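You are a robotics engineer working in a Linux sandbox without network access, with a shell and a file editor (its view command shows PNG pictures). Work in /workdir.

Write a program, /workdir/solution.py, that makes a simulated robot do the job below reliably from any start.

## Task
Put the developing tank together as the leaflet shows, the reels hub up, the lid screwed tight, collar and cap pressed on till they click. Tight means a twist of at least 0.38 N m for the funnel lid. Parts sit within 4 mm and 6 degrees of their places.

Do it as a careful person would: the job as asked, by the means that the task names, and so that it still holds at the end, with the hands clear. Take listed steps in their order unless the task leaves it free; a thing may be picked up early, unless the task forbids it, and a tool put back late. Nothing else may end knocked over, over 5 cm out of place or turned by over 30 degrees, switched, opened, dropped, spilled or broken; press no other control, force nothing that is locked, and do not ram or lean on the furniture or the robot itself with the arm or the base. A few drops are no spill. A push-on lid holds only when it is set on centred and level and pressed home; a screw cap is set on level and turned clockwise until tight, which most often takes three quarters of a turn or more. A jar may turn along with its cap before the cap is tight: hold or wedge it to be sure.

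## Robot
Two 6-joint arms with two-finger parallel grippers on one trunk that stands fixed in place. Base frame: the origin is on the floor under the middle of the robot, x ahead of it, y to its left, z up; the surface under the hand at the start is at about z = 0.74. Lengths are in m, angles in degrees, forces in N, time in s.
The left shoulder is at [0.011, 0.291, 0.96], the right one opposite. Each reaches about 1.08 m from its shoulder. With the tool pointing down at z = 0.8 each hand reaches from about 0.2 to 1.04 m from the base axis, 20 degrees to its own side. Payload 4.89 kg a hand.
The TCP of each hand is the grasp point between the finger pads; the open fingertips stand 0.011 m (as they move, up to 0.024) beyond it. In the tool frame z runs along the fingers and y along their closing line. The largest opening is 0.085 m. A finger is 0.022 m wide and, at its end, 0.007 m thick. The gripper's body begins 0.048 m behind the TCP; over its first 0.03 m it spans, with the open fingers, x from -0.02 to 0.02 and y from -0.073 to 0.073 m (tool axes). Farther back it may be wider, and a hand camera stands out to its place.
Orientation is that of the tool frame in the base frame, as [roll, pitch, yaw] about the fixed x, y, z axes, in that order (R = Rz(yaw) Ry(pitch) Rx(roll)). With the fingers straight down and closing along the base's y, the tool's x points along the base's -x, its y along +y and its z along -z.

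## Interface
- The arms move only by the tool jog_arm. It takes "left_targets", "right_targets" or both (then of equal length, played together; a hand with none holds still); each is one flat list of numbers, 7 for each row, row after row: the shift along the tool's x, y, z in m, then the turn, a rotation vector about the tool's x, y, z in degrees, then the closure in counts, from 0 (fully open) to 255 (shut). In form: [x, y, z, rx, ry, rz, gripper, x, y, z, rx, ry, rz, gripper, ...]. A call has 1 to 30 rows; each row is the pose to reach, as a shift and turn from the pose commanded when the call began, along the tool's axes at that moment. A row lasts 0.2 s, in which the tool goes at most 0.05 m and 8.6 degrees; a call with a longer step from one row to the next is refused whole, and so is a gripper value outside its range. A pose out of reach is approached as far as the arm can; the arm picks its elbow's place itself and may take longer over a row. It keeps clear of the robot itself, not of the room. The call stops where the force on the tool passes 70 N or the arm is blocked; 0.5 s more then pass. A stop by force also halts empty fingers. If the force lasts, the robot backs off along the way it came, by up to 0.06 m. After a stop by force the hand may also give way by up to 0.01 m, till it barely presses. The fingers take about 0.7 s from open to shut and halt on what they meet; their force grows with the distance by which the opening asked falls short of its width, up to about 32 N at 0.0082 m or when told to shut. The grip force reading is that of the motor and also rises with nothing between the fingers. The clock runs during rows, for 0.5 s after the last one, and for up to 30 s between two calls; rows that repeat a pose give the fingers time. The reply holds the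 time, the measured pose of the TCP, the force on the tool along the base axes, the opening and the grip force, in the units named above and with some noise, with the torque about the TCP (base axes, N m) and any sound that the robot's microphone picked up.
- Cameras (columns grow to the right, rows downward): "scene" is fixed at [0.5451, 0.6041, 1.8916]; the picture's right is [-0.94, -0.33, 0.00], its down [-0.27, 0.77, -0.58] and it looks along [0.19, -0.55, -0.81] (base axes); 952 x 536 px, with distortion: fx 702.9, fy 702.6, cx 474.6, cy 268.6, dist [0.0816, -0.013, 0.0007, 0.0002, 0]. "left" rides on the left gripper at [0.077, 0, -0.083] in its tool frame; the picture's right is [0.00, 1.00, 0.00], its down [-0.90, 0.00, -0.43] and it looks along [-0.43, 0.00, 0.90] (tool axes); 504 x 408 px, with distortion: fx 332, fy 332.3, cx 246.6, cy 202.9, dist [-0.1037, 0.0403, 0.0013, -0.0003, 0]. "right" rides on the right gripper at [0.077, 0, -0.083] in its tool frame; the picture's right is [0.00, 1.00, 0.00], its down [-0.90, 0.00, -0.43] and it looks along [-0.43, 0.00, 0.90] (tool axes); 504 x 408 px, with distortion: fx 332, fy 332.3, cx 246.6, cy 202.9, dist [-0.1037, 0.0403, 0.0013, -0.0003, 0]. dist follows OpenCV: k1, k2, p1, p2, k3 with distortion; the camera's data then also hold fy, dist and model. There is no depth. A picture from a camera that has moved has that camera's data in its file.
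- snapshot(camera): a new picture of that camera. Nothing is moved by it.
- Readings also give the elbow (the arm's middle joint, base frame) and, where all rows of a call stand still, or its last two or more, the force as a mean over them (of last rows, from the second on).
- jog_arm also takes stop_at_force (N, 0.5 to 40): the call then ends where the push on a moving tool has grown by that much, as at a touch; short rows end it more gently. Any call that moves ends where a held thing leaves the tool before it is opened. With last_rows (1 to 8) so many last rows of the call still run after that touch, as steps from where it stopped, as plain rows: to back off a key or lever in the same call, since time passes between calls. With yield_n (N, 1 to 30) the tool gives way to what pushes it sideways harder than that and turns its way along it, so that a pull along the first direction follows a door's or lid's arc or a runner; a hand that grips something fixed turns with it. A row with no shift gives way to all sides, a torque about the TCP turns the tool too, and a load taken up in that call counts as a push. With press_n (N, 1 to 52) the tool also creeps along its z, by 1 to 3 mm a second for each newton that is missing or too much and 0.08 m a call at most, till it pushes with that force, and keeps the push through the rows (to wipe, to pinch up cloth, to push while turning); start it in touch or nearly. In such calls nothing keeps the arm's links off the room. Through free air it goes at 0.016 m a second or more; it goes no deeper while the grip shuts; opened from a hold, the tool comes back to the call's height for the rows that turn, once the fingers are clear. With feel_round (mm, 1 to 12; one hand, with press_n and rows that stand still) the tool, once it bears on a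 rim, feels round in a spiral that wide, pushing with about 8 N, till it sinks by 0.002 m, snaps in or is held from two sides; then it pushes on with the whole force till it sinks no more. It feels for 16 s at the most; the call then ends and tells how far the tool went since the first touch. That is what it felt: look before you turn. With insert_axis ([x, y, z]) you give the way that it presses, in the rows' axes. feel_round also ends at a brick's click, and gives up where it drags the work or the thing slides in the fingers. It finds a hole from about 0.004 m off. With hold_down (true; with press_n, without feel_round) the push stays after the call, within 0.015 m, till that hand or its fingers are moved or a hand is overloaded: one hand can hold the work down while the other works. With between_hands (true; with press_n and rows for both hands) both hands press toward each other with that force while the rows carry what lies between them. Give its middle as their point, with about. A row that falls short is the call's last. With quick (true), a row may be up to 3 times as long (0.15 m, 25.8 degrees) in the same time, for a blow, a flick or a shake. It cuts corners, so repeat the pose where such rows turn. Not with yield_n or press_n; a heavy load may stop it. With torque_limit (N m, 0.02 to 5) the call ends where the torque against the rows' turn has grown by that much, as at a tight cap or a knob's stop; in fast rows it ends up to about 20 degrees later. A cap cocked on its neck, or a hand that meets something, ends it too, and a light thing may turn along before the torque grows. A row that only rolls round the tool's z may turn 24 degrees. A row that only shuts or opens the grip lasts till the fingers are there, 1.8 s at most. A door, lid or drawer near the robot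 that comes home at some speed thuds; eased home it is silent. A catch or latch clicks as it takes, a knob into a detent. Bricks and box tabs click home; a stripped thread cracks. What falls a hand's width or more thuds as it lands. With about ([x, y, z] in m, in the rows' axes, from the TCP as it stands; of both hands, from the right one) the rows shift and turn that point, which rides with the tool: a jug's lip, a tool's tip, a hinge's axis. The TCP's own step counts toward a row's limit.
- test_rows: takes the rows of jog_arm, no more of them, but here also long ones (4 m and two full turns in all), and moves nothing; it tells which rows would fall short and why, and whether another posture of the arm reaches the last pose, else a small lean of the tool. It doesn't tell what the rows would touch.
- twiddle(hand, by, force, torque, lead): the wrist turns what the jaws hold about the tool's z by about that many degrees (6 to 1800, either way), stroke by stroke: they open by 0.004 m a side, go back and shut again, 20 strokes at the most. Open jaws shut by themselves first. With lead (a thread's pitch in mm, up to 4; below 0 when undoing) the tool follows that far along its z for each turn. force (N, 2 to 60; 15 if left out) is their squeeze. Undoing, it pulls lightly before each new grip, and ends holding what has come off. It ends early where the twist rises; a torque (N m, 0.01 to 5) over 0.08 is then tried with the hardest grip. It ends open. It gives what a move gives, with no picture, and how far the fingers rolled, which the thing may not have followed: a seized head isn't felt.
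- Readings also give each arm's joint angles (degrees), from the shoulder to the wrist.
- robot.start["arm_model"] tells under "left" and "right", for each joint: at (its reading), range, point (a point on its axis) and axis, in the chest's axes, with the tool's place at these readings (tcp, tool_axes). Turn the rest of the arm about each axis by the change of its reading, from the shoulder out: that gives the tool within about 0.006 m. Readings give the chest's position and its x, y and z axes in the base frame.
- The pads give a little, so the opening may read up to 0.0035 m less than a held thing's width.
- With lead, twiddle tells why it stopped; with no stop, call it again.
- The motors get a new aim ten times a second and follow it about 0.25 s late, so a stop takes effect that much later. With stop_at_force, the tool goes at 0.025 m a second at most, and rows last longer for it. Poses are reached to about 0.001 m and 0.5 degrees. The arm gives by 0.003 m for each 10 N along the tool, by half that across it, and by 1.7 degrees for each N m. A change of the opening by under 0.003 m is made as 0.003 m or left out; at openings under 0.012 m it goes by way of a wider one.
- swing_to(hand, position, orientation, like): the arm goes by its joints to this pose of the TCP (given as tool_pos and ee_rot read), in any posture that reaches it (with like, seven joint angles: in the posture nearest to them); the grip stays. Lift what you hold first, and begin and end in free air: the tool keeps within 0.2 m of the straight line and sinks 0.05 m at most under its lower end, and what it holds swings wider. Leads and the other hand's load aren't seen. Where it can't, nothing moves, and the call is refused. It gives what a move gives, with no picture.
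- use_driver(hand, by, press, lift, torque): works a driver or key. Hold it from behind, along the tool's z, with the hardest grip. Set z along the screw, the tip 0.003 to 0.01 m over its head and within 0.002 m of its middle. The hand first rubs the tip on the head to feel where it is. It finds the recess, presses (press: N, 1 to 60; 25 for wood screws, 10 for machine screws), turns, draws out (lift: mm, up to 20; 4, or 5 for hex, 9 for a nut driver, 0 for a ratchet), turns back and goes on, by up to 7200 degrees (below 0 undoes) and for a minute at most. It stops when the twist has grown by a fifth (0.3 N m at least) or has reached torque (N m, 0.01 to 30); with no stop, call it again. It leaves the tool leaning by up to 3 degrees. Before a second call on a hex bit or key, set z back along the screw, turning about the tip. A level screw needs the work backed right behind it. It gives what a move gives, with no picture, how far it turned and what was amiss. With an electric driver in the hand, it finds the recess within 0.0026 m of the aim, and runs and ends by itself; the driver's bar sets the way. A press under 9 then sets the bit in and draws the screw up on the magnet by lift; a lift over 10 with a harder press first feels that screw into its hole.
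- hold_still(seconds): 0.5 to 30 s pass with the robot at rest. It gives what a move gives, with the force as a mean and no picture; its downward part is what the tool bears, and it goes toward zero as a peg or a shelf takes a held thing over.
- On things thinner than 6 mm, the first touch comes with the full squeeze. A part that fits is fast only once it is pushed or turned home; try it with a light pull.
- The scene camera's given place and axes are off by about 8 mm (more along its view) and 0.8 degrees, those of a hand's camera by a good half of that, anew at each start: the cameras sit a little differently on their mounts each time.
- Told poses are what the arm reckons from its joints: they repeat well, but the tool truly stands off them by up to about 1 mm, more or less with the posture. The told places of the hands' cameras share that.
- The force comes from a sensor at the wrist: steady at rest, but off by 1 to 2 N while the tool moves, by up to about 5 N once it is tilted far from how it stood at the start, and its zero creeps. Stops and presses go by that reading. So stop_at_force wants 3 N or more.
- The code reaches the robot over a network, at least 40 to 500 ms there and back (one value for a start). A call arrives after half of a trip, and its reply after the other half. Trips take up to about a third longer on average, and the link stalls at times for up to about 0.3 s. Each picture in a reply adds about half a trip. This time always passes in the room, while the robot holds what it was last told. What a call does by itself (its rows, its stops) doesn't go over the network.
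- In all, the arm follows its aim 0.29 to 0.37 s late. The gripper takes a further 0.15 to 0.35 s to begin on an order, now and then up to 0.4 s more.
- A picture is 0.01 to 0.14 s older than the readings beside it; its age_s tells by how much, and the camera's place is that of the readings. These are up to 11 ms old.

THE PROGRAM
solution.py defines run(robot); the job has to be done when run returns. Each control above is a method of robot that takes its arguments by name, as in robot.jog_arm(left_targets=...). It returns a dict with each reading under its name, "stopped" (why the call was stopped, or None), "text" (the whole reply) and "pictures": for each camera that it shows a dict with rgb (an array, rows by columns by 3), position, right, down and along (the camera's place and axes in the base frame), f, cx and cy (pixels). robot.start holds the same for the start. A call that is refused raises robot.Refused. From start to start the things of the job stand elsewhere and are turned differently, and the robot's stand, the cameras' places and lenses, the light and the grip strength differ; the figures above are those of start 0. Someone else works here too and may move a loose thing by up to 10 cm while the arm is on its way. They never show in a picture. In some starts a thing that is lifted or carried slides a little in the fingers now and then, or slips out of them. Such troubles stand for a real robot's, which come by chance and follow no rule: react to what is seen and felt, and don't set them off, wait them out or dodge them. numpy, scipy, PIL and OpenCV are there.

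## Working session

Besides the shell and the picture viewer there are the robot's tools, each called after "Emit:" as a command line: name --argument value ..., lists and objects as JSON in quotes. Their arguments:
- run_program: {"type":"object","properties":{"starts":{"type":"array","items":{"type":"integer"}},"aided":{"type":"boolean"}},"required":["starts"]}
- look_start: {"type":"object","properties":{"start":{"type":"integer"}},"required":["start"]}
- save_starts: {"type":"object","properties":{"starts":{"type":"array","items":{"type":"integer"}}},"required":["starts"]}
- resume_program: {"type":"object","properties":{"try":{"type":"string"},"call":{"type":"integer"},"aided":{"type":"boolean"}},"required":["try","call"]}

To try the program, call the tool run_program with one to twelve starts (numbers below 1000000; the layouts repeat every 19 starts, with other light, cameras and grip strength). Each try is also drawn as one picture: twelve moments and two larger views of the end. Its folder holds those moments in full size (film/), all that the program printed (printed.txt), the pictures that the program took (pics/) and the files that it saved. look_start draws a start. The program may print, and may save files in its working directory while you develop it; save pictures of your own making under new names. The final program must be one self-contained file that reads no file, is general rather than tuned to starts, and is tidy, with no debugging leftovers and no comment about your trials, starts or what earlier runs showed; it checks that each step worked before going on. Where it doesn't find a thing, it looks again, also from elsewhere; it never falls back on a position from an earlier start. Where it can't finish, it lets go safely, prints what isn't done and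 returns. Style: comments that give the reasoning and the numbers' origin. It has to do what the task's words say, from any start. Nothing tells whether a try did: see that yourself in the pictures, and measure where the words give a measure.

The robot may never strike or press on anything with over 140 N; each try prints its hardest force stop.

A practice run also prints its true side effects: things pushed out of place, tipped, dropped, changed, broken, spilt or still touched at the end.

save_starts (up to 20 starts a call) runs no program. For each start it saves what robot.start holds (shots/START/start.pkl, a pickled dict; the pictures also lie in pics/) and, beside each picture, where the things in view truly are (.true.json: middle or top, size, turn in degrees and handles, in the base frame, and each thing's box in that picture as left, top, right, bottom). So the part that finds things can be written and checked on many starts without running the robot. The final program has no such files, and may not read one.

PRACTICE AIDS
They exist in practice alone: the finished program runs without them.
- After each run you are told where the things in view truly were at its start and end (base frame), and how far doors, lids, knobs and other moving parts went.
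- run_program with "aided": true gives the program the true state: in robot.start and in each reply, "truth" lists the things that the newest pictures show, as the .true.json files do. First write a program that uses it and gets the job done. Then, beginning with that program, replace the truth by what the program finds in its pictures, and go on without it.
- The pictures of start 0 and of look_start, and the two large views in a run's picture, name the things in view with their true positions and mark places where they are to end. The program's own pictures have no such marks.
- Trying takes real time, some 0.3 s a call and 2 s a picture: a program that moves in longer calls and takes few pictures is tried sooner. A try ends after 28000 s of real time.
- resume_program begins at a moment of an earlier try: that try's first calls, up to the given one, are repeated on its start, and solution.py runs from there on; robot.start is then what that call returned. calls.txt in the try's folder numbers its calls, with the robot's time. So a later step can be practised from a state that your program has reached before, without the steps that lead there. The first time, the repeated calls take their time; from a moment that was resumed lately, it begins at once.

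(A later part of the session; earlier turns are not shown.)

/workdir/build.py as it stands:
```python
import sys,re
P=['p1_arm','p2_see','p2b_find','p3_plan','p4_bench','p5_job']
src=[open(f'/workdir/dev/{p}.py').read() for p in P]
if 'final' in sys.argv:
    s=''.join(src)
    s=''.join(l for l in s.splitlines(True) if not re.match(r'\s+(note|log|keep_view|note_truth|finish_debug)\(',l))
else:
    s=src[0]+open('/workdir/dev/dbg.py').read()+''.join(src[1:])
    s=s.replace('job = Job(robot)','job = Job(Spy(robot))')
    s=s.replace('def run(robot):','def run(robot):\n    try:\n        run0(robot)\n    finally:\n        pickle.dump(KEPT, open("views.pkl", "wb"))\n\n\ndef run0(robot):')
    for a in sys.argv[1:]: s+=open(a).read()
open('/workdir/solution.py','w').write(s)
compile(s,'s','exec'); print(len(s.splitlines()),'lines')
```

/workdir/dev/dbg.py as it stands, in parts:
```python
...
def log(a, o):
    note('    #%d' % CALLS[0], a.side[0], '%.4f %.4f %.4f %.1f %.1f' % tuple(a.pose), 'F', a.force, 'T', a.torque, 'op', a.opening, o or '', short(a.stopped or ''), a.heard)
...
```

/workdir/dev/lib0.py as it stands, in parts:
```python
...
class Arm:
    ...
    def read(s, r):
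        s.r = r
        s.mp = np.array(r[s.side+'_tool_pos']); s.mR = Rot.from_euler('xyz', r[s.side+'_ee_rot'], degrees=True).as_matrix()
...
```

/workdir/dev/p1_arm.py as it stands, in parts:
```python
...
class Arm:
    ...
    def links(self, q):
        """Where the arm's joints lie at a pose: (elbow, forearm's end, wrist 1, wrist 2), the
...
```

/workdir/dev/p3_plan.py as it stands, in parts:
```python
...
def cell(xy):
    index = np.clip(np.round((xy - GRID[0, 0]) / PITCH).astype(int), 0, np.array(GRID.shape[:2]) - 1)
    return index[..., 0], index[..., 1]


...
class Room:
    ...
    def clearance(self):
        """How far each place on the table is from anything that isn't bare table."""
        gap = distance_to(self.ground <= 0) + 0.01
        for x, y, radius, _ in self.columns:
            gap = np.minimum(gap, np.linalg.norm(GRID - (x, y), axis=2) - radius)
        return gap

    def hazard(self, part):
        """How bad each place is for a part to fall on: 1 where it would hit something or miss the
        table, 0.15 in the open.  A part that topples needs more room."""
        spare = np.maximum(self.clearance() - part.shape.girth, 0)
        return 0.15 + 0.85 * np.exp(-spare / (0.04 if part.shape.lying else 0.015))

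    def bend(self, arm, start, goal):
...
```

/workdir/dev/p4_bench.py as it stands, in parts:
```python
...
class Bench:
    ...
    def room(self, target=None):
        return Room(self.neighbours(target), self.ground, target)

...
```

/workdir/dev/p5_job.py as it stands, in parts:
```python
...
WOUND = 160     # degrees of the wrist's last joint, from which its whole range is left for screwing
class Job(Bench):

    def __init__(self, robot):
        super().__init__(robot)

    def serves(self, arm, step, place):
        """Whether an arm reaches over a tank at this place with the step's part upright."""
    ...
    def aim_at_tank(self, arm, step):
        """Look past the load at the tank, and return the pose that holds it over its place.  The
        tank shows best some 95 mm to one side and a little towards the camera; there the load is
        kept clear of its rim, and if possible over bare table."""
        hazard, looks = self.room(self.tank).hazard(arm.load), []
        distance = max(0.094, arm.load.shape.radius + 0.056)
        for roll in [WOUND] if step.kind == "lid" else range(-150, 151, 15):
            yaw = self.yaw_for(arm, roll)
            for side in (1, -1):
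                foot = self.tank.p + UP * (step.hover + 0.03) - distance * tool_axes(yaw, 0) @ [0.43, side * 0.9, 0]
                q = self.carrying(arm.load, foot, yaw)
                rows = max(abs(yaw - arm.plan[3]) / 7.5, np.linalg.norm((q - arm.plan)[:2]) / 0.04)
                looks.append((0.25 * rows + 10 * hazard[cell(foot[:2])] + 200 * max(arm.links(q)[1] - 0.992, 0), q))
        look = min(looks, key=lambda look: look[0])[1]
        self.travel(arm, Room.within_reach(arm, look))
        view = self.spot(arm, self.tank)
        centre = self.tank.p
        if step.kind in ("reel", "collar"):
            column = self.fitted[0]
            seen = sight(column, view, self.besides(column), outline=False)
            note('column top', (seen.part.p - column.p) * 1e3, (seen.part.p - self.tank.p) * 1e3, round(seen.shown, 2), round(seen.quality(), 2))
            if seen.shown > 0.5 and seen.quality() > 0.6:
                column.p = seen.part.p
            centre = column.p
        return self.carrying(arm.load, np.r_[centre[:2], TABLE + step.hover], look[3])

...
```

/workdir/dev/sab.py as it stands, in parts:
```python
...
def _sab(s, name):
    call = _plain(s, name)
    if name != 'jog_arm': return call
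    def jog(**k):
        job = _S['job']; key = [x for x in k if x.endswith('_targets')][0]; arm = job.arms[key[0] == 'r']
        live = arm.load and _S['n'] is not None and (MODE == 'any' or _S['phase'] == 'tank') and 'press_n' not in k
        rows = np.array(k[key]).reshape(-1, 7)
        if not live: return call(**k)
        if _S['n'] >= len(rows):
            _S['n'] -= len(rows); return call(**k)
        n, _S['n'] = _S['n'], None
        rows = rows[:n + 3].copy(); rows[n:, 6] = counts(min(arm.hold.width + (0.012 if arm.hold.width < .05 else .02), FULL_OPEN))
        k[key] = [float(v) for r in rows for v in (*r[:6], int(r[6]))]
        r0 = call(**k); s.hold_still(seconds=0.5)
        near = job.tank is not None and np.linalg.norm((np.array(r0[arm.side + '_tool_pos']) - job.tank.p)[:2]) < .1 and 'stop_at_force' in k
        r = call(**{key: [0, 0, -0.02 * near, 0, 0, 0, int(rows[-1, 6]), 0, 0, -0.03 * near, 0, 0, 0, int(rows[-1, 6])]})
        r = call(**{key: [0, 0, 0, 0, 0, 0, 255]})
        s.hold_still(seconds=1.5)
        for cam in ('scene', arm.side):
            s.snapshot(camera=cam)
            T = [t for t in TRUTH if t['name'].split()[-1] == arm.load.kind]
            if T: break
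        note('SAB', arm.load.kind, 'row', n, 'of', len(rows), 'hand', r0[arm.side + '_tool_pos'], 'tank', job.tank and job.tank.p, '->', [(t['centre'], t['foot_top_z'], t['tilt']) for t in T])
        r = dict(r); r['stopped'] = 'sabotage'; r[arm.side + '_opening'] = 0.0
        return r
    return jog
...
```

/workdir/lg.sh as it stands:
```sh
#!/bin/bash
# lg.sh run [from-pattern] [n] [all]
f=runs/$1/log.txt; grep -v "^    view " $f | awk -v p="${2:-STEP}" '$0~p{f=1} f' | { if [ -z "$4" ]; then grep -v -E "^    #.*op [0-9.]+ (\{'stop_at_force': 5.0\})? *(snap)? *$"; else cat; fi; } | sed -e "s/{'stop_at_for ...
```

```bash
cd /workdir && ./lg.sh 019_start2 "STEP column" 60; echo; grep -E "clarity|^inspect|SETBACK|MOVED" runs/019_start0/log.txt | cut -c1-150
```

```text
STEP column
relay tank left 0 0 0 [0.85 0.46 0.74] [0. 0. 1.]
spot tank [ 0.09 -0.2 0. ] 0.86 0.96 ERR [-0.36 0.97 -0.35] tilt 0
gripped tank 0.0052 [ 0.85 -0.34 0. ] 0.31 0.59 ERR [ 0.49 -1.44 -0.35] tilt 0
load tank 0.0052 [0.26 0. 0.02] tilt -0.1 0.3 0.48 was ERR [ 0.62 -1.05 -0.42] tilt 0
 now ERR [ 0.62 -1.05 -0.42] tilt 0
 #33 l 0.8470 0.5073 0.8851 0.3 0.1 F [-0.8 -0.3 1. ] T [ 0.09 -0.02 0. ] op 0.0052 saf4.0 row 6 (left hand): touch 
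lowered tank -0.0 0.005 [-0.8 -0.3 1. ]
 MOVED tank [0.848, 0.457, 0.813] tilt 0 from [0.847, 0.457, 0.838]
spot column [0.11 0.37 0. ] 1.0 0.96 ERR [-0.33 0.88 -0.5 ] tilt 0
gripped column 0.0248 [-0.19 0.31 0. ] 0.75 0.85 ERR [-0.93 1.77 -0.5 ] tilt 0
load column 0.0248 [-0.09 0. -0.07] tilt 0.0 0.75 0.84 was ERR [-1.58 0.6 -0.3 ] tilt 0
 now ERR [-1.53 0.6 -0.24] tilt 0
spot tank [-0.87 1.86 0. ] 1.0 0.94 ERR [-0.83 0.67 -0.35] tilt 0
 #45 l 0.8476 0.4578 0.8773 -2.3 -0.1 F [-0.2 0. 1. ] T [-0.01 -0.07 -0.01] op 0.0248 saf4.0 row 14 (left hand): touch 
lowered column 0.0043 0.01 [-0.2 0. 1. ]
inspect column tank [0.17 0.71 0. ] 0.8 1.0
 truth [('tank', [0, 0], 0.74, 0), ('column', [1, 0], 0.744, 0)]
 clarity column 0.99
STEP reel
spot reel [0.15 0.23 0. ] 1.0 0.93 ERR [-0.42 1.49 0.5 ] tilt 0
gripped reel 0.0329 [-1.05 0.37 0. ] 0.61 0.88 ERR [-0.47 1.46 0.5 ] tilt 0
 #55 l 0.7944 0.3979 0.9971 23.2 -0.2 F [-0.5 -0.5 0.1] T [ 0.08 -0.12 0. ] op 0.0 row 11 (left hand): the held thing left the tool thud
SETBACK the reel slipped out of the fingers
 #56 l 0.7944 0.3982 1.0165 23.2 -0.1 F [-0.3 0.1 0.1] T [-0.02 -0.05 -0.01] op 0.0 thud
 #57 l 0.8469 0.4588 1.0161 27.1 -0.2 F [ 0. 0.1 -0.2] T [ 0. -0.01 0.01] op 0.0 thud
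 MOVED reel [0.812, 0.248, 0.767] tilt 180 from [0.726, 0.231, 0.767]
inspect reel tank [-1.28 -0.85 0. ] 1.0 0.99
 truth [('tank', [0, 0], 0.74, 0), ('column', [1, 0], 0.744, 0)]
 clarity reel -0.47
 #59 l 0.8463 0.4568 1.0165 -63.0 0.0 F [-0.4 0. 0.3] T [ 0. -0.05 -0.01] op 0.0 thud
inspect reel tank [0.94 0.77 0. ] 1.0 0.97
 truth [('tank', [0, 0], 0.74, 0), ('column', [1, 0], 0.744, 0)]
 clarity reel -0.46
 #61 l 0.8476 0.4587 1.0170 -153.0 0.2 F [-0.4 0.4 -0.2] T [-0.05 -0.07 -0.02] op 0.0 thud
inspect reel tank [ 0.33 -0.27 0. ] 1.0 0.94
 truth [('tank', [0, 0], 0.74, 0), ('column', [1, 0], 0.744, 0)]
 clarity reel -0.43
 #63 l 0.8471 0.4583 1.0374 -152.9 0.1 F [-0.7 0.4 -0.8] T [-0.04 -0.1 -0.02] op 0.0 thud
 #64 l 0.8469 0.4581 1.0375 -152.9 0.0 F [-0.7 0.3 -0.5] T [-0.03 -0.11 -0.03] op 0.0851 thud
 #65 l 0.8467 0.4582 1.0601 -152.9 0.0 F [-0.4 0.3 -0.4] T [-0.04 -0.06 -0.02] op 0.0851 thud
 #67 l 0.6794 0.4209 1.0992 0.1 0.4 F [-0.4 0.4 -0.5] T [-0.04 -0.08 0. ] op 0.0851 thud
 #69 l 0.9197 0.3994 1.0696 149.9 -24.9 F [-0.6 -0.2 -0.5] T [ 0.01 -0.07 0.02] op 0.0851 thud
 #71 l 0.8795 0.1000 1.0694 135.0 -24.7 F [-0.9 0.5 -0.3] T [-0.11 -0.1 -0.02] op 0.0851 thud
 #73 l 0.6793 0.1198 1.0991 -0.1 0.2 F [-0.5 0.3 -0.5] T [-0.03 -0.09 -0.01] op 0.0851 thud
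 #75 l 0.7993 0.2499 1.0003 -90.0 0.0 F [-0.5 0.5 0.8] T [-0.07 -0.08 0. ] op 0.0851 thud
 #77 l 0.5506 0.5506 1.0992 -0.2 -0.1 F [-0.5 0.3 -0.2] T [ 0. -0.06 0. ] op 0.0851 thud
refound reel [ -34.18 -207.71 -8. ] [0. 0. 1.] ERR [1.14 2.32 0.5 ] tilt 180
 #89 l 0.7001 0.4450 0.8521 -0.3 -0.0 F [-0.7 0.2 0. ] T [-0.03 -0.12 0.01] op 0.0599 thud
spot reel [0.44 0.12 0. ] 1.0 0.9 ERR [-0.54 1.41 0.5 ] tilt 0
 #91 l 0.7000 0.4449 0.8076 -0.3 0.1 F [-0.7 0.3 0.3] T [-0.03 -0.1 -0.03] op 0.0599 saf5.0 thud
 #92 l 0.7000 0.4449 0.8077 -0.1 0.1 F [-0.4 0.6 0.1] T [-0.09 -0.04 -0.02] op 0.0333 thud
gripped reel 0.0333 [-0.13 0.39 0. ] 0.62 0.89 ERR [-0.68 1.29 0.5 ] tilt 0
 #94 l 0.6993 0.4440 0.8274 -0.1 0.1 F [-0.7 0.7 -1.4] T [-0.1 -0.09 -0.03] op 0.0333 thud
 #95 l 0.8435 0.5617 0.9959 27.7 0.2 F [-0.5 0.2 -0.8] T [-0.02 -0.07 -0.01] op 0.0333 thud
load reel 0.0333 [-0.15 0. 0.1 ] tilt 0.2 0.62 0.85 was ERR [-1.22 0.76 0.7 ] tilt 0
 now ERR [-1.16 0.8 0.6 ] tilt 0
spot tank [-0.49 0.21 0. ] 0.89 0.88 ERR [-1.17 1.24 -0.35] tilt 0
column top [ 0.55 -0.51 0. ] [ 0.55 -0.51 4. ] 1.0 1.0
 #97 l 0.8488 0.4560 0.9654 27.7 -0.2 F [-0.4 0.5 -0.2] T [-0.07 -0.06 -0.01] op 0.0333 thud

  MOVED column [0.837, -0.108, 0.807] tilt 0 from [0.836, -0.108, 0.833]
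inspect column tank [ 0.62 -0.98  0.  ] 0.8 0.87
   clarity column 0.99
inspect reel tank [-0.05 -0.48  0.  ] 0.8 0.84
   clarity reel 0.61
SETBACK the reel slipped out of the fingers
  MOVED reel [0.671, 0.152, 0.767] tilt 0 from [0.791, 0.171, 0.767]
inspect reel tank [ 0.1  -0.74  0.  ] 0.8 0.87
   clarity reel 0.84
inspect collar tank [ 0.46 -0.22  0.  ] 0.77 0.83
   clarity collar 0.82
  MOVED lid [0.921, -0.408, 0.762] tilt 0 from [0.921, -0.408, 0.767]
SETBACK the lid slipped out of the fingers
  MOVED lid [0.906, -0.415, 0.762] tilt 0 from [0.921, -0.408, 0.762]
  MOVED lid [0.928, -0.396, 1.054] tilt 25 from [0.749, -0.535, 0.949]
  MOVED lid [0.886, -0.094, 1.054] tilt 25 from [0.74, -0.211, 1.042]
SETBACK the tank wasn't where it had been
inspect lid tank [ 0.18  0.62 -0.66] 1.0 0.95
   clarity lid 0.74
inspect rod tank [0.21 0.37 0.  ] 0.82 0.92
   clarity rod 1.0
inspect cap tank [ 0.56 -1.25  0.  ] 0.44 0.86
   clarity cap 0.69
```

```bash
cd /workdir && python3 - <<'E'
import json,glob
print({(t['name'],t.get('tilt')) for f in glob.glob('shots/*/pics/*.true.json') for t in json.load(open(f))['things']})
def sub(f,a,b,n=1):
    s=open(f).read(); assert s.count(a)>=1,(f,a); open(f,'w').write(s.replace(a,b,n))
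f='dev/p3_plan.py'
sub(f,'''        """How bad each place is for a part to fall on: 1 where it would hit something or miss the
        table, 0.15 in the open.  A part that topples needs more room."""
        spare = np.maximum(self.clearance() - part.shape.girth, 0)
        return 0.15 + 0.85 * np.exp(-spare / (0.04 if part.shape.lying else 0.015))
''','''        """How bad each place is for a part to fall on: 0.05 in the open, 0.3 where it would graze
        something or the table's edge, and up to 4 beyond.  A part that topples needs 30 mm more."""
        spare = self.clearance() - part.shape.girth - (0.03 if part.shape.lying else 0)
        return 0.05 + np.clip(0.5 - spare / 0.06, 0, 2) ** 2
''')
f='dev/p5_job.py'
sub(f,'''        hazard, looks = self.room(self.tank).hazard(arm.load), []''','''        hazard, looks = self.room().hazard(arm.load), []''')
sub(f,'''        for roll in [WOUND] if step.kind == "lid" else range(-150, 151, 15):''','''        for roll in range(WOUND, -100 if step.kind == "lid" else -WOUND, -15):''')
sub(f,'''                rows = max(abs(yaw - arm.plan[3]) / 7.5, np.linalg.norm((q - arm.plan)[:2]) / 0.04)
                looks.append((0.25 * rows + 10 * hazard[cell(foot[:2])] + 200 * max(arm.links(q)[1] - 0.992, 0), q))
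''','''                rows = max(abs(yaw - arm.plan[3]) / 7.5, np.linalg.norm((q - arm.plan)[:2]) / 0.04)
                cost = rows * hazard[cell(np.linspace(arm.plan[:2], foot[:2], 30))].mean() + 3 * hazard[cell(foot[:2])]
                looks.append((cost + 200 * max(arm.links(q)[1] - 0.992, 0) + (step.kind == "lid" and roll < 130), q))
''')
sub(f,'''
    def __init__(self, robot):
        super().__init__(robot)
''','')
E
python3 build.py dev/sab.py
```

```text
{('funnel lid', 0), ('tank cap', 0), ('rod holder', 0), ('reel collar', 0), ('stirring rod', 0), ('centre column', 0), ('developing tank', 0), ('film reel', 0)}
1504 lines
```

Emit:
run_program --starts '[1,3,4,5,7,8]' --aided true

```text
start 1: the program crashed; ended at 0 s after 0 calls; force stops 0; side effects: none; picture: runs/020_start1/film.png
truly, at the start (base frame, m): developing tank middle [0.838, -0.061, 0.813], turned -96.0 degrees; centre column middle [0.955, -0.181, 0.807], turned -33.0 degrees; film reel middle [0.84, 0.274, 0.767], turned 119.0 degrees; film reel middle [0.772, 0.123, 0.767], turned 178.0 degrees; stirring rod middle [0.806, -0.199, 0.773], turned 69.0 degrees; reel collar middle [0.899, 0.066, 0.746], turned -171.0 degrees; funnel lid middle [0.875, -0.359, 0.762], turned -4.0 degrees; tank cap middle [0.663, -0.101, 0.748], turned 129.0 degrees
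truly, at the end (base frame, m): developing tank middle [0.838, -0.061, 0.813], turned -96.0 degrees; centre column middle [0.955, -0.181, 0.807], turned -33.0 degrees; film reel middle [0.84, 0.274, 0.767], turned 119.0 degrees; film reel middle [0.772, 0.123, 0.767], turned 178.0 degrees; stirring rod middle [0.806, -0.199, 0.773], turned 69.0 degrees; reel collar middle [0.899, 0.066, 0.746], turned -171.0 degrees; funnel lid middle [0.875, -0.359, 0.762], turned -4.0 degrees; tank cap middle [0.663, -0.101, 0.748], turned 129.0 degrees
Traceback (most recent call last):
  File "solution.py", line 1446, in run
    run0(robot)
    ~~~~^^^^^^^
  File "solution.py", line 1454, in run0
    job.survey()
    ~~~~~~~~~~^^
  File "solution.py", line 968, in survey
    views, found = views + self.tour(poses), []
                           ~~~~~~~~~^^^^^^^
  File "solution.py", line 959, in tour
    self.travel(arm, np.array(q) * (1 if arm.side == "left" else MIRROR))
    ~~~~~~~~~~~^^^^^^^^^^^^^^^^^^^^^^^^^^^^^^^^^^^^^^^^^^^^^^^^^^^^^^^^^^
  File "solution.py", line 904, in travel
    self.park(other)
    ~~~~~~~~~^^^^^^^
  File "solution.py", line 897, in park
    self.move(arm, np.array(PARKED) * (1 if arm.side == "left" else MIRROR))
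    ~~~~~~~~~^^^^^^^^^^^^^^^^^^^^^^^^^^^^^^^^^^^^^^^^^^^^^^^^^^^^^^^^^^^^^^^
  File "solution.py", line 912, in move
    if not arm.follow(path or [goal]):
           ~~~~~~~~~~^^^^^^^^^^^^^^^^
  File "solution.py", line 161, in follow
    return all(self.jog(rows[i:i + 30], **options) for i in range(0, len(rows), 30))
  File "solution.py", line 161, in <genexpr>
    return all(self.jog(rows[i:i + 30], **options) for i in range(0, len(rows), 30))
               ~~~~~~~~^^^^^^^^^^^^^^^^^^^^^^^^^^^
  File "solution.py", line 142, in jog
    self.take(self.robot.jog_arm(**{self.side + "_targets": flat}, **options))
              ~~~~~~~~~~~~~~~~~~^^^^^^^^^^^^^^^^^^^^^^^^^^^^^^^^^^^^^^^^^^^^^
  File "solution.py", line 1474, in jog
    job = _S['job']; key = [x for x in k if x.endswith('_targets')][0]; arm = job.arms[key[0] == 'r']
                                                                              ^^^^^^^^
AttributeError: 'NoneType' object has no attribute 'arms'

start 3: the program crashed; ended at 0 s after 0 calls; force stops 0; side effects: none; picture: runs/020_start3/film.png
truly, at the start (base frame, m): developing tank middle [0.796, -0.108, 0.813], turned 82.0 degrees; centre column middle [0.943, -0.044, 0.807], turned 136.0 degrees; film reel middle [0.905, 0.332, 0.767], turned 106.0 degrees; film reel middle [0.878, 0.107, 0.767], turned 171.0 degrees; stirring rod middle [0.665, -0.312, 0.773], turned -98.0 degrees; reel collar middle [0.749, -0.282, 0.746], turned 41.0 degrees; funnel lid middle [0.911, -0.359, 0.762], turned -26.0 degrees; tank cap middle [0.672, -0.046, 0.748], turned 175.0 degrees; rod holder middle [0.77, -0.39, 0.755], turned -90.0 degrees
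truly, at the end (base frame, m): developing tank middle [0.796, -0.108, 0.813], turned 82.0 degrees; centre column middle [0.943, -0.044, 0.807], turned 136.0 degrees; film reel middle [0.905, 0.332, 0.767], turned 106.0 degrees; film reel middle [0.878, 0.107, 0.767], turned 171.0 degrees; stirring rod middle [0.665, -0.312, 0.773], turned -98.0 degrees; reel collar middle [0.749, -0.282, 0.746], turned 41.0 degrees; funnel lid middle [0.911, -0.359, 0.762], turned -26.0 degrees; tank cap middle [0.672, -0.046, 0.748], turned 175.0 degrees; rod holder middle [0.77, -0.39, 0.755], turned -90.0 degrees
Traceback (most recent call last):
  File "solution.py", line 1446, in run
    run0(robot)
    ~~~~^^^^^^^
  File "solution.py", line 1454, in run0
    job.survey()
    ~~~~~~~~~~^^
  File "solution.py", line 968, in survey
    views, found = views + self.tour(poses), []
                           ~~~~~~~~~^^^^^^^
  File "solution.py", line 959, in tour
    self.travel(arm, np.array(q) * (1 if arm.side == "left" else MIRROR))
    ~~~~~~~~~~~^^^^^^^^^^^^^^^^^^^^^^^^^^^^^^^^^^^^^^^^^^^^^^^^^^^^^^^^^^
  File "solution.py", line 904, in travel
    self.park(other)
    ~~~~~~~~~^^^^^^^
  File "solution.py", line 897, in park
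    self.move(arm, np.array(PARKED) * (1 if arm.side == "left" else MIRROR))
    ~~~~~~~~~^^^^^^^^^^^^^^^^^^^^^^^^^^^^^^^^^^^^^^^^^^^^^^^^^^^^^^^^^^^^^^^
  File "solution.py", line 912, in move
    if not arm.follow(path or [goal]):
           ~~~~~~~~~~^^^^^^^^^^^^^^^^
  File "solution.py", line 161, in follow
    return all(self.jog(rows[i:i + 30], **options) for i in range(0, len(rows), 30))
  File "solution.py", line 161, in <genexpr>
    return all(self.jog(rows[i:i + 30], **options) for i in range(0, len(rows), 30))
               ~~~~~~~~^^^^^^^^^^^^^^^^^^^^^^^^^^^
  File "solution.py", line 142, in jog
    self.take(self.robot.jog_arm(**{self.side + "_targets": flat}, **options))
              ~~~~~~~~~~~~~~~~~~^^^^^^^^^^^^^^^^^^^^^^^^^^^^^^^^^^^^^^^^^^^^^
  File "solution.py", line 1474, in jog
    job = _S['job']; key = [x for x in k if x.endswith('_targets')][0]; arm = job.arms[key[0] == 'r']
                                                                              ^^^^^^^^
AttributeError: 'NoneType' object has no attribute 'arms'

start 4: the program crashed; ended at 0 s after 0 calls; force stops 0; side effects: none; picture: runs/020_start4/film.png
truly, at the start (base frame, m): developing tank middle [0.81, -0.008, 0.813], turned -13.0 degrees; centre column middle [0.741, 0.339, 0.807], turned -42.0 degrees; film reel middle [0.797, 0.214, 0.767], turned 92.0 degrees; film reel middle [0.974, 0.151, 0.767], turned 20.0 degrees; stirring rod middle [0.708, -0.171, 0.773], turned 61.0 degrees; reel collar middle [0.943, -0.029, 0.746], turned 120.0 degrees; funnel lid middle [0.895, -0.222, 0.762], turned 17.0 degrees; tank cap middle [0.91, -0.434, 0.748], turned 95.0 degrees; rod holder middle [0.82, -0.34, 0.755], turned -90.0 degrees
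truly, at the end (base frame, m): developing tank middle [0.81, -0.008, 0.813], turned -13.0 degrees; centre column middle [0.741, 0.339, 0.807], turned -42.0 degrees; film reel middle [0.797, 0.214, 0.767], turned 92.0 degrees; film reel middle [0.974, 0.151, 0.767], turned 20.0 degrees; stirring rod middle [0.708, -0.171, 0.773], turned 61.0 degrees; reel collar middle [0.943, -0.029, 0.746], turned 120.0 degrees; funnel lid middle [0.895, -0.222, 0.762], turned 17.0 degrees; tank cap middle [0.91, -0.434, 0.748], turned 95.0 degrees; rod holder middle [0.82, -0.34, 0.755], turned -90.0 degrees
Traceback (most recent call last):
  File "solution.py", line 1446, in run
    run0(robot)
    ~~~~^^^^^^^
  File "solution.py", line 1454, in run0
    job.survey()
    ~~~~~~~~~~^^
  File "solution.py", line 968, in survey
    views, found = views + self.tour(poses), []
                           ~~~~~~~~~^^^^^^^
  File "solution.py", line 959, in tour
    self.travel(arm, np.array(q) * (1 if arm.side == "left" else MIRROR))
    ~~~~~~~~~~~^^^^^^^^^^^^^^^^^^^^^^^^^^^^^^^^^^^^^^^^^^^^^^^^^^^^^^^^^^
  File "solution.py", line 904, in travel
    self.park(other)
    ~~~~~~~~~^^^^^^^
  File "solution.py", line 897, in park
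    self.move(arm, np.array(PARKED) * (1 if arm.side == "left" else MIRROR))
    ~~~~~~~~~^^^^^^^^^^^^^^^^^^^^^^^^^^^^^^^^^^^^^^^^^^^^^^^^^^^^^^^^^^^^^^^
  File "solution.py", line 912, in move
    if not arm.follow(path or [goal]):
           ~~~~~~~~~~^^^^^^^^^^^^^^^^
  File "solution.py", line 161, in follow
    return all(self.jog(rows[i:i + 30], **options) for i in range(0, len(rows), 30))
  File "solution.py", line 161, in <genexpr>
    return all(self.jog(rows[i:i + 30], **options) for i in range(0, len(rows), 30))
               ~~~~~~~~^^^^^^^^^^^^^^^^^^^^^^^^^^^
  File "solution.py", line 142, in jog
    self.take(self.robot.jog_arm(**{self.side + "_targets": flat}, **options))
              ~~~~~~~~~~~~~~~~~~^^^^^^^^^^^^^^^^^^^^^^^^^^^^^^^^^^^^^^^^^^^^^
  File "solution.py", line 1474, in jog
    job = _S['job']; key = [x for x in k if x.endswith('_targets')][0]; arm = job.arms[key[0] == 'r']
                                                                              ^^^^^^^^
AttributeError: 'NoneType' object has no attribute 'arms'

start 5: the program crashed; ended at 0 s after 0 calls; force stops 0; side effects: none; picture: runs/020_start5/film.png
truly, at the start (base frame, m): developing tank middle [0.765, 0.022, 0.813], turned -169.0 degrees; centre column middle [0.971, -0.128, 0.807], turned -175.0 degrees; film reel middle [0.906, 0.343, 0.767], turned 57.0 degrees; film reel middle [0.687, 0.276, 0.767], turned 11.0 degrees; stirring rod middle [0.945, -0.401, 0.773], turned 32.0 degrees; reel collar middle [0.984, 0.02, 0.746], turned 136.0 degrees; funnel lid middle [0.803, -0.163, 0.762], turned -60.0 degrees; tank cap middle [0.675, -0.186, 0.748], turned 165.0 degrees; rod holder middle [0.77, -0.39, 0.755], turned -90.0 degrees
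truly, at the end (base frame, m): developing tank middle [0.765, 0.022, 0.813], turned -169.0 degrees; centre column middle [0.971, -0.128, 0.807], turned -175.0 degrees; film reel middle [0.906, 0.343, 0.767], turned 57.0 degrees; film reel middle [0.687, 0.276, 0.767], turned 11.0 degrees; stirring rod middle [0.945, -0.401, 0.773], turned 32.0 degrees; reel collar middle [0.984, 0.02, 0.746], turned 136.0 degrees; funnel lid middle [0.803, -0.163, 0.762], turned -60.0 degrees; tank cap middle [0.675, -0.186, 0.748], turned 165.0 degrees; rod holder middle [0.77, -0.39, 0.755], turned -90.0 degrees
Traceback (most recent call last):
  File "solution.py", line 1446, in run
    run0(robot)
    ~~~~^^^^^^^
  File "solution.py", line 1454, in run0
    job.survey()
    ~~~~~~~~~~^^
  File "solution.py", line 968, in survey
    views, found = views + self.tour(poses), []
                           ~~~~~~~~~^^^^^^^
  File "solution.py", line 959, in tour
    self.travel(arm, np.array(q) * (1 if arm.side == "left" else MIRROR))
    ~~~~~~~~~~~^^^^^^^^^^^^^^^^^^^^^^^^^^^^^^^^^^^^^^^^^^^^^^^^^^^^^^^^^^
  File "solution.py", line 904, in travel
    self.park(other)
    ~~~~~~~~~^^^^^^^
  File "solution.py", line 897, in park
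    self.move(arm, np.array(PARKED) * (1 if arm.side == "left" else MIRROR))
    ~~~~~~~~~^^^^^^^^^^^^^^^^^^^^^^^^^^^^^^^^^^^^^^^^^^^^^^^^^^^^^^^^^^^^^^^
  File "solution.py", line 912, in move
    if not arm.follow(path or [goal]):
           ~~~~~~~~~~^^^^^^^^^^^^^^^^
  File "solution.py", line 161, in follow
    return all(self.jog(rows[i:i + 30], **options) for i in range(0, len(rows), 30))
  File "solution.py", line 161, in <genexpr>
    return all(self.jog(rows[i:i + 30], **options) for i in range(0, len(rows), 30))
               ~~~~~~~~^^^^^^^^^^^^^^^^^^^^^^^^^^^
  File "solution.py", line 142, in jog
    self.take(self.robot.jog_arm(**{self.side + "_targets": flat}, **options))
              ~~~~~~~~~~~~~~~~~~^^^^^^^^^^^^^^^^^^^^^^^^^^^^^^^^^^^^^^^^^^^^^
  File "solution.py", line 1474, in jog
    job = _S['job']; key = [x for x in k if x.endswith('_targets')][0]; arm = job.arms[key[0] == 'r']
                                                                              ^^^^^^^^
AttributeError: 'NoneType' object has no attribute 'arms'

start 7: the program crashed; ended at 0 s after 0 calls; force stops 0; side effects: none; picture: runs/020_start7/film.png
truly, at the start (base frame, m): developing tank middle [0.679, -0.053, 0.813], turned -73.0 degrees; centre column middle [0.889, -0.056, 0.807], turned -77.0 degrees; film reel middle [0.86, 0.196, 0.767], turned 106.0 degrees; film reel middle [0.729, 0.305, 0.767], turned -19.0 degrees; stirring rod middle [0.784, -0.217, 0.773], turned -66.0 degrees; reel collar middle [0.911, 0.351, 0.746], turned -97.0 degrees; funnel lid middle [0.92, -0.258, 0.762], turned -66.0 degrees; tank cap middle [0.859, 0.063, 0.748], turned 16.0 degrees; rod holder middle [0.776, -0.257, 0.755], turned -93.0 degrees
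truly, at the end (base frame, m): developing tank middle [0.679, -0.053, 0.813], turned -73.0 degrees; centre column middle [0.889, -0.056, 0.807], turned -77.0 degrees; film reel middle [0.86, 0.196, 0.767], turned 106.0 degrees; film reel middle [0.729, 0.305, 0.767], turned -19.0 degrees; stirring rod middle [0.784, -0.217, 0.773], turned -66.0 degrees; reel collar middle [0.911, 0.351, 0.746], turned -97.0 degrees; funnel lid middle [0.92, -0.258, 0.762], turned -66.0 degrees; tank cap middle [0.859, 0.063, 0.748], turned 16.0 degrees; rod holder middle [0.776, -0.257, 0.755], turned -93.0 degrees
Traceback (most recent call last):
  File "solution.py", line 1446, in run
    run0(robot)
    ~~~~^^^^^^^
  File "solution.py", line 1454, in run0
    job.survey()
    ~~~~~~~~~~^^
  File "solution.py", line 968, in survey
    views, found = views + self.tour(poses), []
                           ~~~~~~~~~^^^^^^^
  File "solution.py", line 959, in tour
    self.travel(arm, np.array(q) * (1 if arm.side == "left" else MIRROR))
    ~~~~~~~~~~~^^^^^^^^^^^^^^^^^^^^^^^^^^^^^^^^^^^^^^^^^^^^^^^^^^^^^^^^^^
  File "solution.py", line 904, in travel
    self.park(other)
    ~~~~~~~~~^^^^^^^
  File "solution.py", line 897, in park
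    self.move(arm, np.array(PARKED) * (1 if arm.side == "left" else MIRROR))
    ~~~~~~~~~^^^^^^^^^^^^^^^^^^^^^^^^^^^^^^^^^^^^^^^^^^^^^^^^^^^^^^^^^^^^^^^
  File "solution.py", line 912, in move
    if not arm.follow(path or [goal]):
           ~~~~~~~~~~^^^^^^^^^^^^^^^^
  File "solution.py", line 161, in follow
    return all(self.jog(rows[i:i + 30], **options) for i in range(0, len(rows), 30))
  File "solution.py", line 161, in <genexpr>
    return all(self.jog(rows[i:i + 30], **options) for i in range(0, len(rows), 30))
               ~~~~~~~~^^^^^^^^^^^^^^^^^^^^^^^^^^^
  File "solution.py", line 142, in jog
    self.take(self.robot.jog_arm(**{self.side + "_targets": flat}, **options))
              ~~~~~~~~~~~~~~~~~~^^^^^^^^^^^^^^^^^^^^^^^^^^^^^^^^^^^^^^^^^^^^^
  File "solution.py", line 1474, in jog
    job = _S['job']; key = [x for x in k if x.endswith('_targets')][0]; arm = job.arms[key[0] == 'r']
                                                                              ^^^^^^^^
AttributeError: 'NoneType' object has no attribute 'arms'

start 8: the program crashed; ended at 0 s after 0 calls; force stops 0; side effects: none; picture: runs/020_start8/film.png
truly, at the start (base frame, m): developing tank middle [0.709, -0.057, 0.813], turned -87.0 degrees; centre column middle [0.912, 0.2, 0.807], turned 88.0 degrees; film reel middle [0.859, 0.402, 0.767], turned -164.0 degrees; film reel middle [0.871, 0.075, 0.767], turned 89.0 degrees; stirring rod middle [0.824, -0.223, 0.773], turned -169.0 degrees; reel collar middle [0.803, 0.297, 0.746], turned -38.0 degrees; funnel lid middle [0.912, -0.124, 0.762], turned 15.0 degrees; tank cap middle [0.665, 0.133, 0.748], turned -72.0 degrees; rod holder middle [0.77, -0.29, 0.755], turned -90.0 degrees
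truly, at the end (base frame, m): developing tank middle [0.709, -0.057, 0.813], turned -87.0 degrees; centre column middle [0.912, 0.2, 0.807], turned 88.0 degrees; film reel middle [0.859, 0.402, 0.767], turned -164.0 degrees; film reel middle [0.871, 0.075, 0.767], turned 89.0 degrees; stirring rod middle [0.824, -0.223, 0.773], turned -169.0 degrees; reel collar middle [0.803, 0.297, 0.746], turned -38.0 degrees; funnel lid middle [0.912, -0.124, 0.762], turned 15.0 degrees; tank cap middle [0.665, 0.133, 0.748], turned -72.0 degrees; rod holder middle [0.77, -0.29, 0.755], turned -90.0 degrees
Traceback (most recent call last):
  File "solution.py", line 1446, in run
    run0(robot)
    ~~~~^^^^^^^
  File "solution.py", line 1454, in run0
    job.survey()
    ~~~~~~~~~~^^
  File "solution.py", line 968, in survey
    views, found = views + self.tour(poses), []
                           ~~~~~~~~~^^^^^^^
  File "solution.py", line 959, in tour
    self.travel(arm, np.array(q) * (1 if arm.side == "left" else MIRROR))
    ~~~~~~~~~~~^^^^^^^^^^^^^^^^^^^^^^^^^^^^^^^^^^^^^^^^^^^^^^^^^^^^^^^^^^
  File "solution.py", line 904, in travel
    self.park(other)
    ~~~~~~~~~^^^^^^^
  File "solution.py", line 897, in park
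    self.move(arm, np.array(PARKED) * (1 if arm.side == "left" else MIRROR))
    ~~~~~~~~~^^^^^^^^^^^^^^^^^^^^^^^^^^^^^^^^^^^^^^^^^^^^^^^^^^^^^^^^^^^^^^^
  File "solution.py", line 912, in move
    if not arm.follow(path or [goal]):
           ~~~~~~~~~~^^^^^^^^^^^^^^^^
  File "solution.py", line 161, in follow
    return all(self.jog(rows[i:i + 30], **options) for i in range(0, len(rows), 30))
  File "solution.py", line 161, in <genexpr>
    return all(self.jog(rows[i:i + 30], **options) for i in range(0, len(rows), 30))
               ~~~~~~~~^^^^^^^^^^^^^^^^^^^^^^^^^^^
  File "solution.py", line 142, in jog
    self.take(self.robot.jog_arm(**{self.side + "_targets": flat}, **options))
              ~~~~~~~~~~~~~~~~~~^^^^^^^^^^^^^^^^^^^^^^^^^^^^^^^^^^^^^^^^^^^^^
  File "solution.py", line 1474, in jog
    job = _S['job']; key = [x for x in k if x.endswith('_targets')][0]; arm = job.arms[key[0] == 'r']
                                                                              ^^^^^^^^
AttributeError: 'NoneType' object has no attribute 'arms'
```

```bash
cd /workdir && sed -i "s/^    if name != 'jog_arm': return call/    if name != 'jog_arm' or not _S['job']: return call/" dev/sab.py && python3 build.py dev/sab.py
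cat > sl.sh <<'E'
#!/bin/bash
# sl.sh runprefix : sabotage outcomes and setbacks
for d in runs/$1*; do echo "== ${d#runs/}"; grep -E "^(SAB|SETBACK|relay|refound|perched)" $d/log.txt | grep -v "SETBACK.*slipped" | sed -e 's/  */ /g' -e 's/row //' | cut -c1-190; done
E
chmod +x sl.sh
```

```text
1504 lines
```

Emit:
run_program --starts '[1,3]' --aided true

```text
start 1: the program ran to its end; ended at 756 s after 293 calls; force stops 0; side effects: none; picture: runs/021_start1/film.png
truly, at the start (base frame, m): developing tank middle [0.838, -0.061, 0.813], turned -96.0 degrees; centre column middle [0.955, -0.181, 0.807], turned -33.0 degrees; film reel middle [0.84, 0.274, 0.767], turned 119.0 degrees; film reel middle [0.772, 0.123, 0.767], turned 178.0 degrees; stirring rod middle [0.806, -0.199, 0.773], turned 69.0 degrees; reel collar middle [0.899, 0.066, 0.746], turned -171.0 degrees; funnel lid middle [0.875, -0.359, 0.762], turned -4.0 degrees; tank cap middle [0.663, -0.101, 0.748], turned 129.0 degrees
truly, at the end (base frame, m): developing tank middle [0.69, -0.227, 0.813], turned -97.0 degrees; centre column middle [0.818, -0.224, 0.76], turned -131.0 degrees; film reel middle [0.84, 0.274, 0.767], turned 119.0 degrees; film reel middle [0.772, 0.123, 0.767], turned 178.0 degrees; stirring rod middle [0.806, -0.199, 0.773], turned 69.0 degrees; reel collar middle [0.899, 0.066, 0.746], turned -171.0 degrees; funnel lid middle [0.875, -0.359, 0.762], turned -4.0 degrees; tank cap middle [0.663, -0.101, 0.748], turned 129.0 degrees; rod holder middle [0.77, -0.39, 0.755], turned -90.0 degrees
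Trying again: the column slipped out of the fingers
Trying again: the rod wasn't where it had been
Trying again: the rod wasn't where it had been
Trying again: the rod wasn't where it had been
Trying again: the rod wasn't where it had been
Trying again: the rod wasn't where it had been
Trying again: the rod wasn't where it had been
Trying again: the rod wasn't where it had been
Trying again: the rod wasn't where it had been
Trying again: the rod wasn't where it had been
Not finished: the column could not be fitted

start 3: the program ran to its end; ended at 1084 s after 526 calls; force stops 0; side effects: dt rod is still touched; picture: runs/021_start3/film.png
truly, at the start (base frame, m): developing tank middle [0.796, -0.108, 0.813], turned 82.0 degrees; centre column middle [0.943, -0.044, 0.807], turned 136.0 degrees; film reel middle [0.905, 0.332, 0.767], turned 106.0 degrees; film reel middle [0.878, 0.107, 0.767], turned 171.0 degrees; stirring rod middle [0.665, -0.312, 0.773], turned -98.0 degrees; reel collar middle [0.749, -0.282, 0.746], turned 41.0 degrees; funnel lid middle [0.911, -0.359, 0.762], turned -26.0 degrees; tank cap middle [0.672, -0.046, 0.748], turned 175.0 degrees; rod holder middle [0.77, -0.39, 0.755], turned -90.0 degrees
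truly, at the end (base frame, m): developing tank middle [0.911, -0.145, 0.794], turned 138.0 degrees; stirring rod middle [0.551, -0.55, 1.052], turned 9.0 degrees; funnel lid middle [0.967, -0.086, 0.797], turned 138.0 degrees; tank cap middle [0.672, -0.046, 0.748], turned 175.0 degrees; rod holder middle [0.77, -0.39, 0.755], turned -90.0 degrees
Trying again: the column slipped out of the fingers
Trying again: the column slipped out of the fingers
Trying again: the reel wasn't where it had been
Trying again: the reel slipped out of the fingers
Trying again: the reel slipped out of the fingers
Trying again: the reel slipped out of the fingers
Trying again: the collar slipped out of the fingers
Trying again: the lid slipped out of the fingers
Trying again: the rod slipped out of the fingers
Trying again: the rod wasn't where it had been
Trying again: the rod slipped out of the fingers
Trying again: the rod wasn't where it had been
Trying again: the rod wasn't where it had been
Not finished: the lid can't be found
```

```bash
cd /workdir && ./sl.sh 021
```

```text
== 021_start1
relay tank right 0 0 0 [ 0.69 -0.23 0.74] [0. 0. 1.]
relay column right 0 10 10 [ 0.88 -0.23 0.74] [0. 0. 1.]
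SAB column 3 of 6 hand [0.8807, -0.2274, 0.9367] tank [ 0.69 -0.23 0.74] -> [([0.818, -0.224, 0.76], [0.72, 0.8], 97)]
refound column [ 0.64 0.23 27.8 ] [-0.99 0.06 -0.12] ERR [1.21 0.48 0.07] tilt 97
relay rod right -150 0 0 [ 0.8 -0.05 0.74] [0. 0. 1.]
refound rod [ 0.05 -0.09 0. ] [0. 0. 1.] ERR [ 0.48 -0.28 0.25] tilt 0
SETBACK the rod wasn't where it had been
relay rod right -150 0 0 [ 0.74 -0.08 0.74] [0. 0. 1.]
refound rod [-0.01 0.11 0. ] [0. 0. 1.] ERR [ 0.46 -0.18 0.25] tilt 0
SETBACK the rod wasn't where it had been
relay rod right -150 0 0 [ 0.74 -0.08 0.74] [0. 0. 1.]
refound rod [ 0.02 -0.01 0. ] [0. 0. 1.] ERR [ 0.49 -0.19 0.25] tilt 0
SETBACK the rod wasn't where it had been
relay rod right -150 0 0 [ 0.74 -0.08 0.74] [0. 0. 1.]
refound rod [-0.42 0.13 0. ] [0. 0. 1.] ERR [ 0.07 -0.06 0.25] tilt 0
SETBACK the rod wasn't where it had been
relay rod right -150 0 0 [ 0.74 -0.08 0.74] [0. 0. 1.]
refound rod [0.08 0.17 0. ] [0. 0. 1.] ERR [0.15 0.11 0.25] tilt 0
SETBACK the rod wasn't where it had been
relay rod right -150 0 0 [ 0.74 -0.08 0.74] [0. 0. 1.]
refound rod [0.19 0.02 0. ] [0. 0. 1.] ERR [0.34 0.12 0.25] tilt 0
SETBACK the rod wasn't where it had been
relay rod right -150 0 0 [ 0.74 -0.08 0.74] [0. 0. 1.]
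refound rod [-0.01 -0.56 0. ] [0. 0. 1.] ERR [ 0.34 -0.44 0.25] tilt 0
SETBACK the rod wasn't where it had been
relay rod right -150 0 0 [ 0.74 -0.08 0.74] [0. 0. 1.]
refound rod [0.15 0.38 0. ] [0. 0. 1.] ERR [ 0.48 -0.06 0.25] tilt 0
SETBACK the rod wasn't where it had been
relay rod right -150 0 0 [ 0.74 -0.08 0.74] [0. 0. 1.]
refound rod [-0.17 0.02 0. ] [0. 0. 1.] ERR [ 0.31 -0.04 0.25] tilt 0
SETBACK the rod wasn't where it had been
== 021_start3
relay column right -15 20 20 [ 0.9 -0.22 0.74] [0. 0. 1.]
SAB column 0 of 3 hand [0.9372, -0.0605, 0.9559] tank [ 0.8 -0.11 0.74] -> [([0.987, 0.038, 0.76], [0.715, 0.805], 97)]
refound column [-22.17 112.1 27.8 ] [ 0.98 -0.17 -0.12] ERR [-1.28 0.37 0.07] tilt 97
relay column left -9.650258047050137 20 20 [0.67 0.05 0.77] [ 0.7 0.7 -0.12]
relay column left 45.0 -45 52 [0.67 0.06 0.74] [0. 0. 1.]
refound column [ 4.52 11.49 27.8 ] [ 0.73 0.67 -0.12] ERR [-0.25 -1.28 0.07] tilt 97
relay column left 42.458488384219386 -45 52 [0.68 0.06 0.74] [0. 0. 1.]
relay reel left 0 0 0 [0.75 0.1 0.74] [0. 0. 1.]
refound reel [39.78 34.84 0. ] [0. 0. 1.] ERR [0.28 0.34 0.5 ] tilt 0
SETBACK the reel wasn't where it had been
relay reel left 0 0 0 [0.78 0.07 0.74] [0. 0. 1.]
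SAB reel 4 of 7 hand [0.8009, 0.0306, 0.9967] tank [ 0.8 -0.11 0.74] -> [([0.905, 0.332, 0.767], [0.74, 0.794], 0), ([0.766, 0.069, 0.767], [0.74, 0.794], 0)]
refound reel [-35.55 39.91 0. ] [0. 0. 1.] ERR [-0.44 -0.03 0.5 ] tilt 0
relay reel left 0 0 0 [0.72 0.14 0.74] [0. 0. 1.]
SAB reel 7 of 10 hand [0.7164, 0.1436, 0.8698] tank [ 0.8 -0.11 0.74] -> [([0.744, 0.17, 0.767], [0.74, 0.794], 0), ([0.796, -0.107, 0.775], [0.748, 0.802], 0)]
refound reel [27.62 25.78 0. ] [0. 0. 1.] ERR [-0.03 0.06 0.5 ] tilt 0
refound reel [ 0.9 13.72 0. ] [0. 0. 1.] ERR [ 0.66 -0.23 0.5 ] tilt 0
relay reel left 0 0 0 [0.72 0.14 0.74] [0. 0. 1.]
SAB collar 4 of 7 hand [0.7951, -0.1064, 0.8904] tank [ 0.8 -0.11 0.74] -> [([0.795, -0.107, 0.864], [0.858, 0.871], 0)]
SAB lid 1 of 4 hand [0.9108, -0.358, 0.9311] tank [ 0.8 -0.11 0.74] -> [([0.932, -0.35, 0.762], [0.74, 0.784], 0)]
refound lid [21.32 7.48 0. ] [0. 0. 1.] ERR [0.33 0.48 0.85] tilt 0
SAB rod 1 of 4 hand [0.7964, -0.1144, 1.0027] tank [ 0.8 -0.11 0.74] -> [([0.76, -0.192, 0.749], [0.736, 0.761], 85)]
refound rod [-21.65 -49.28 -99.6 ] [-0.46 -0.88 0.09] ERR [-0.53 -0.89 -0.62] tilt 85
relay rod right -117.32959457250458 -45 40 [ 0.74 -0.23 0.74] [0. 0. 1.]
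refound rod [19.38 3.63 5.4 ] [-0.94 -0.33 0.09] ERR [ 0.15 -0.77 -0.62] tilt 85
SETBACK the rod wasn't where it had been
relay rod left -160.52326196226565 -45 40 [ 0.76 -0.24 0.74] [0. 0. 1.]
refound rod [-68.53 -46.59 0. ] [0. 0. 1.] ERR [-6.1 -1.52 24.25] tilt 85
refound rod [34.31 17.69 5.4 ] [-0.86 -0.5 0.09] ERR [-0.42 -0.48 -0.62] tilt 85
SETBACK the rod wasn't where it had been
relay rod right 30.181681202146905 45 -40 [ 0.91 -0.41 0.74] [0. 0. 1.]
refound rod [ 0.45 -29.15 5.4 ] [-0.04 1. 0.09] ERR [-0.18 2.01 -0.62] tilt 85
SETBACK the rod wasn't where it had been
relay rod right 92.31569345305434 -30 55 [ 0.91 -0.43 0.74] [0. 0. 1.]
```

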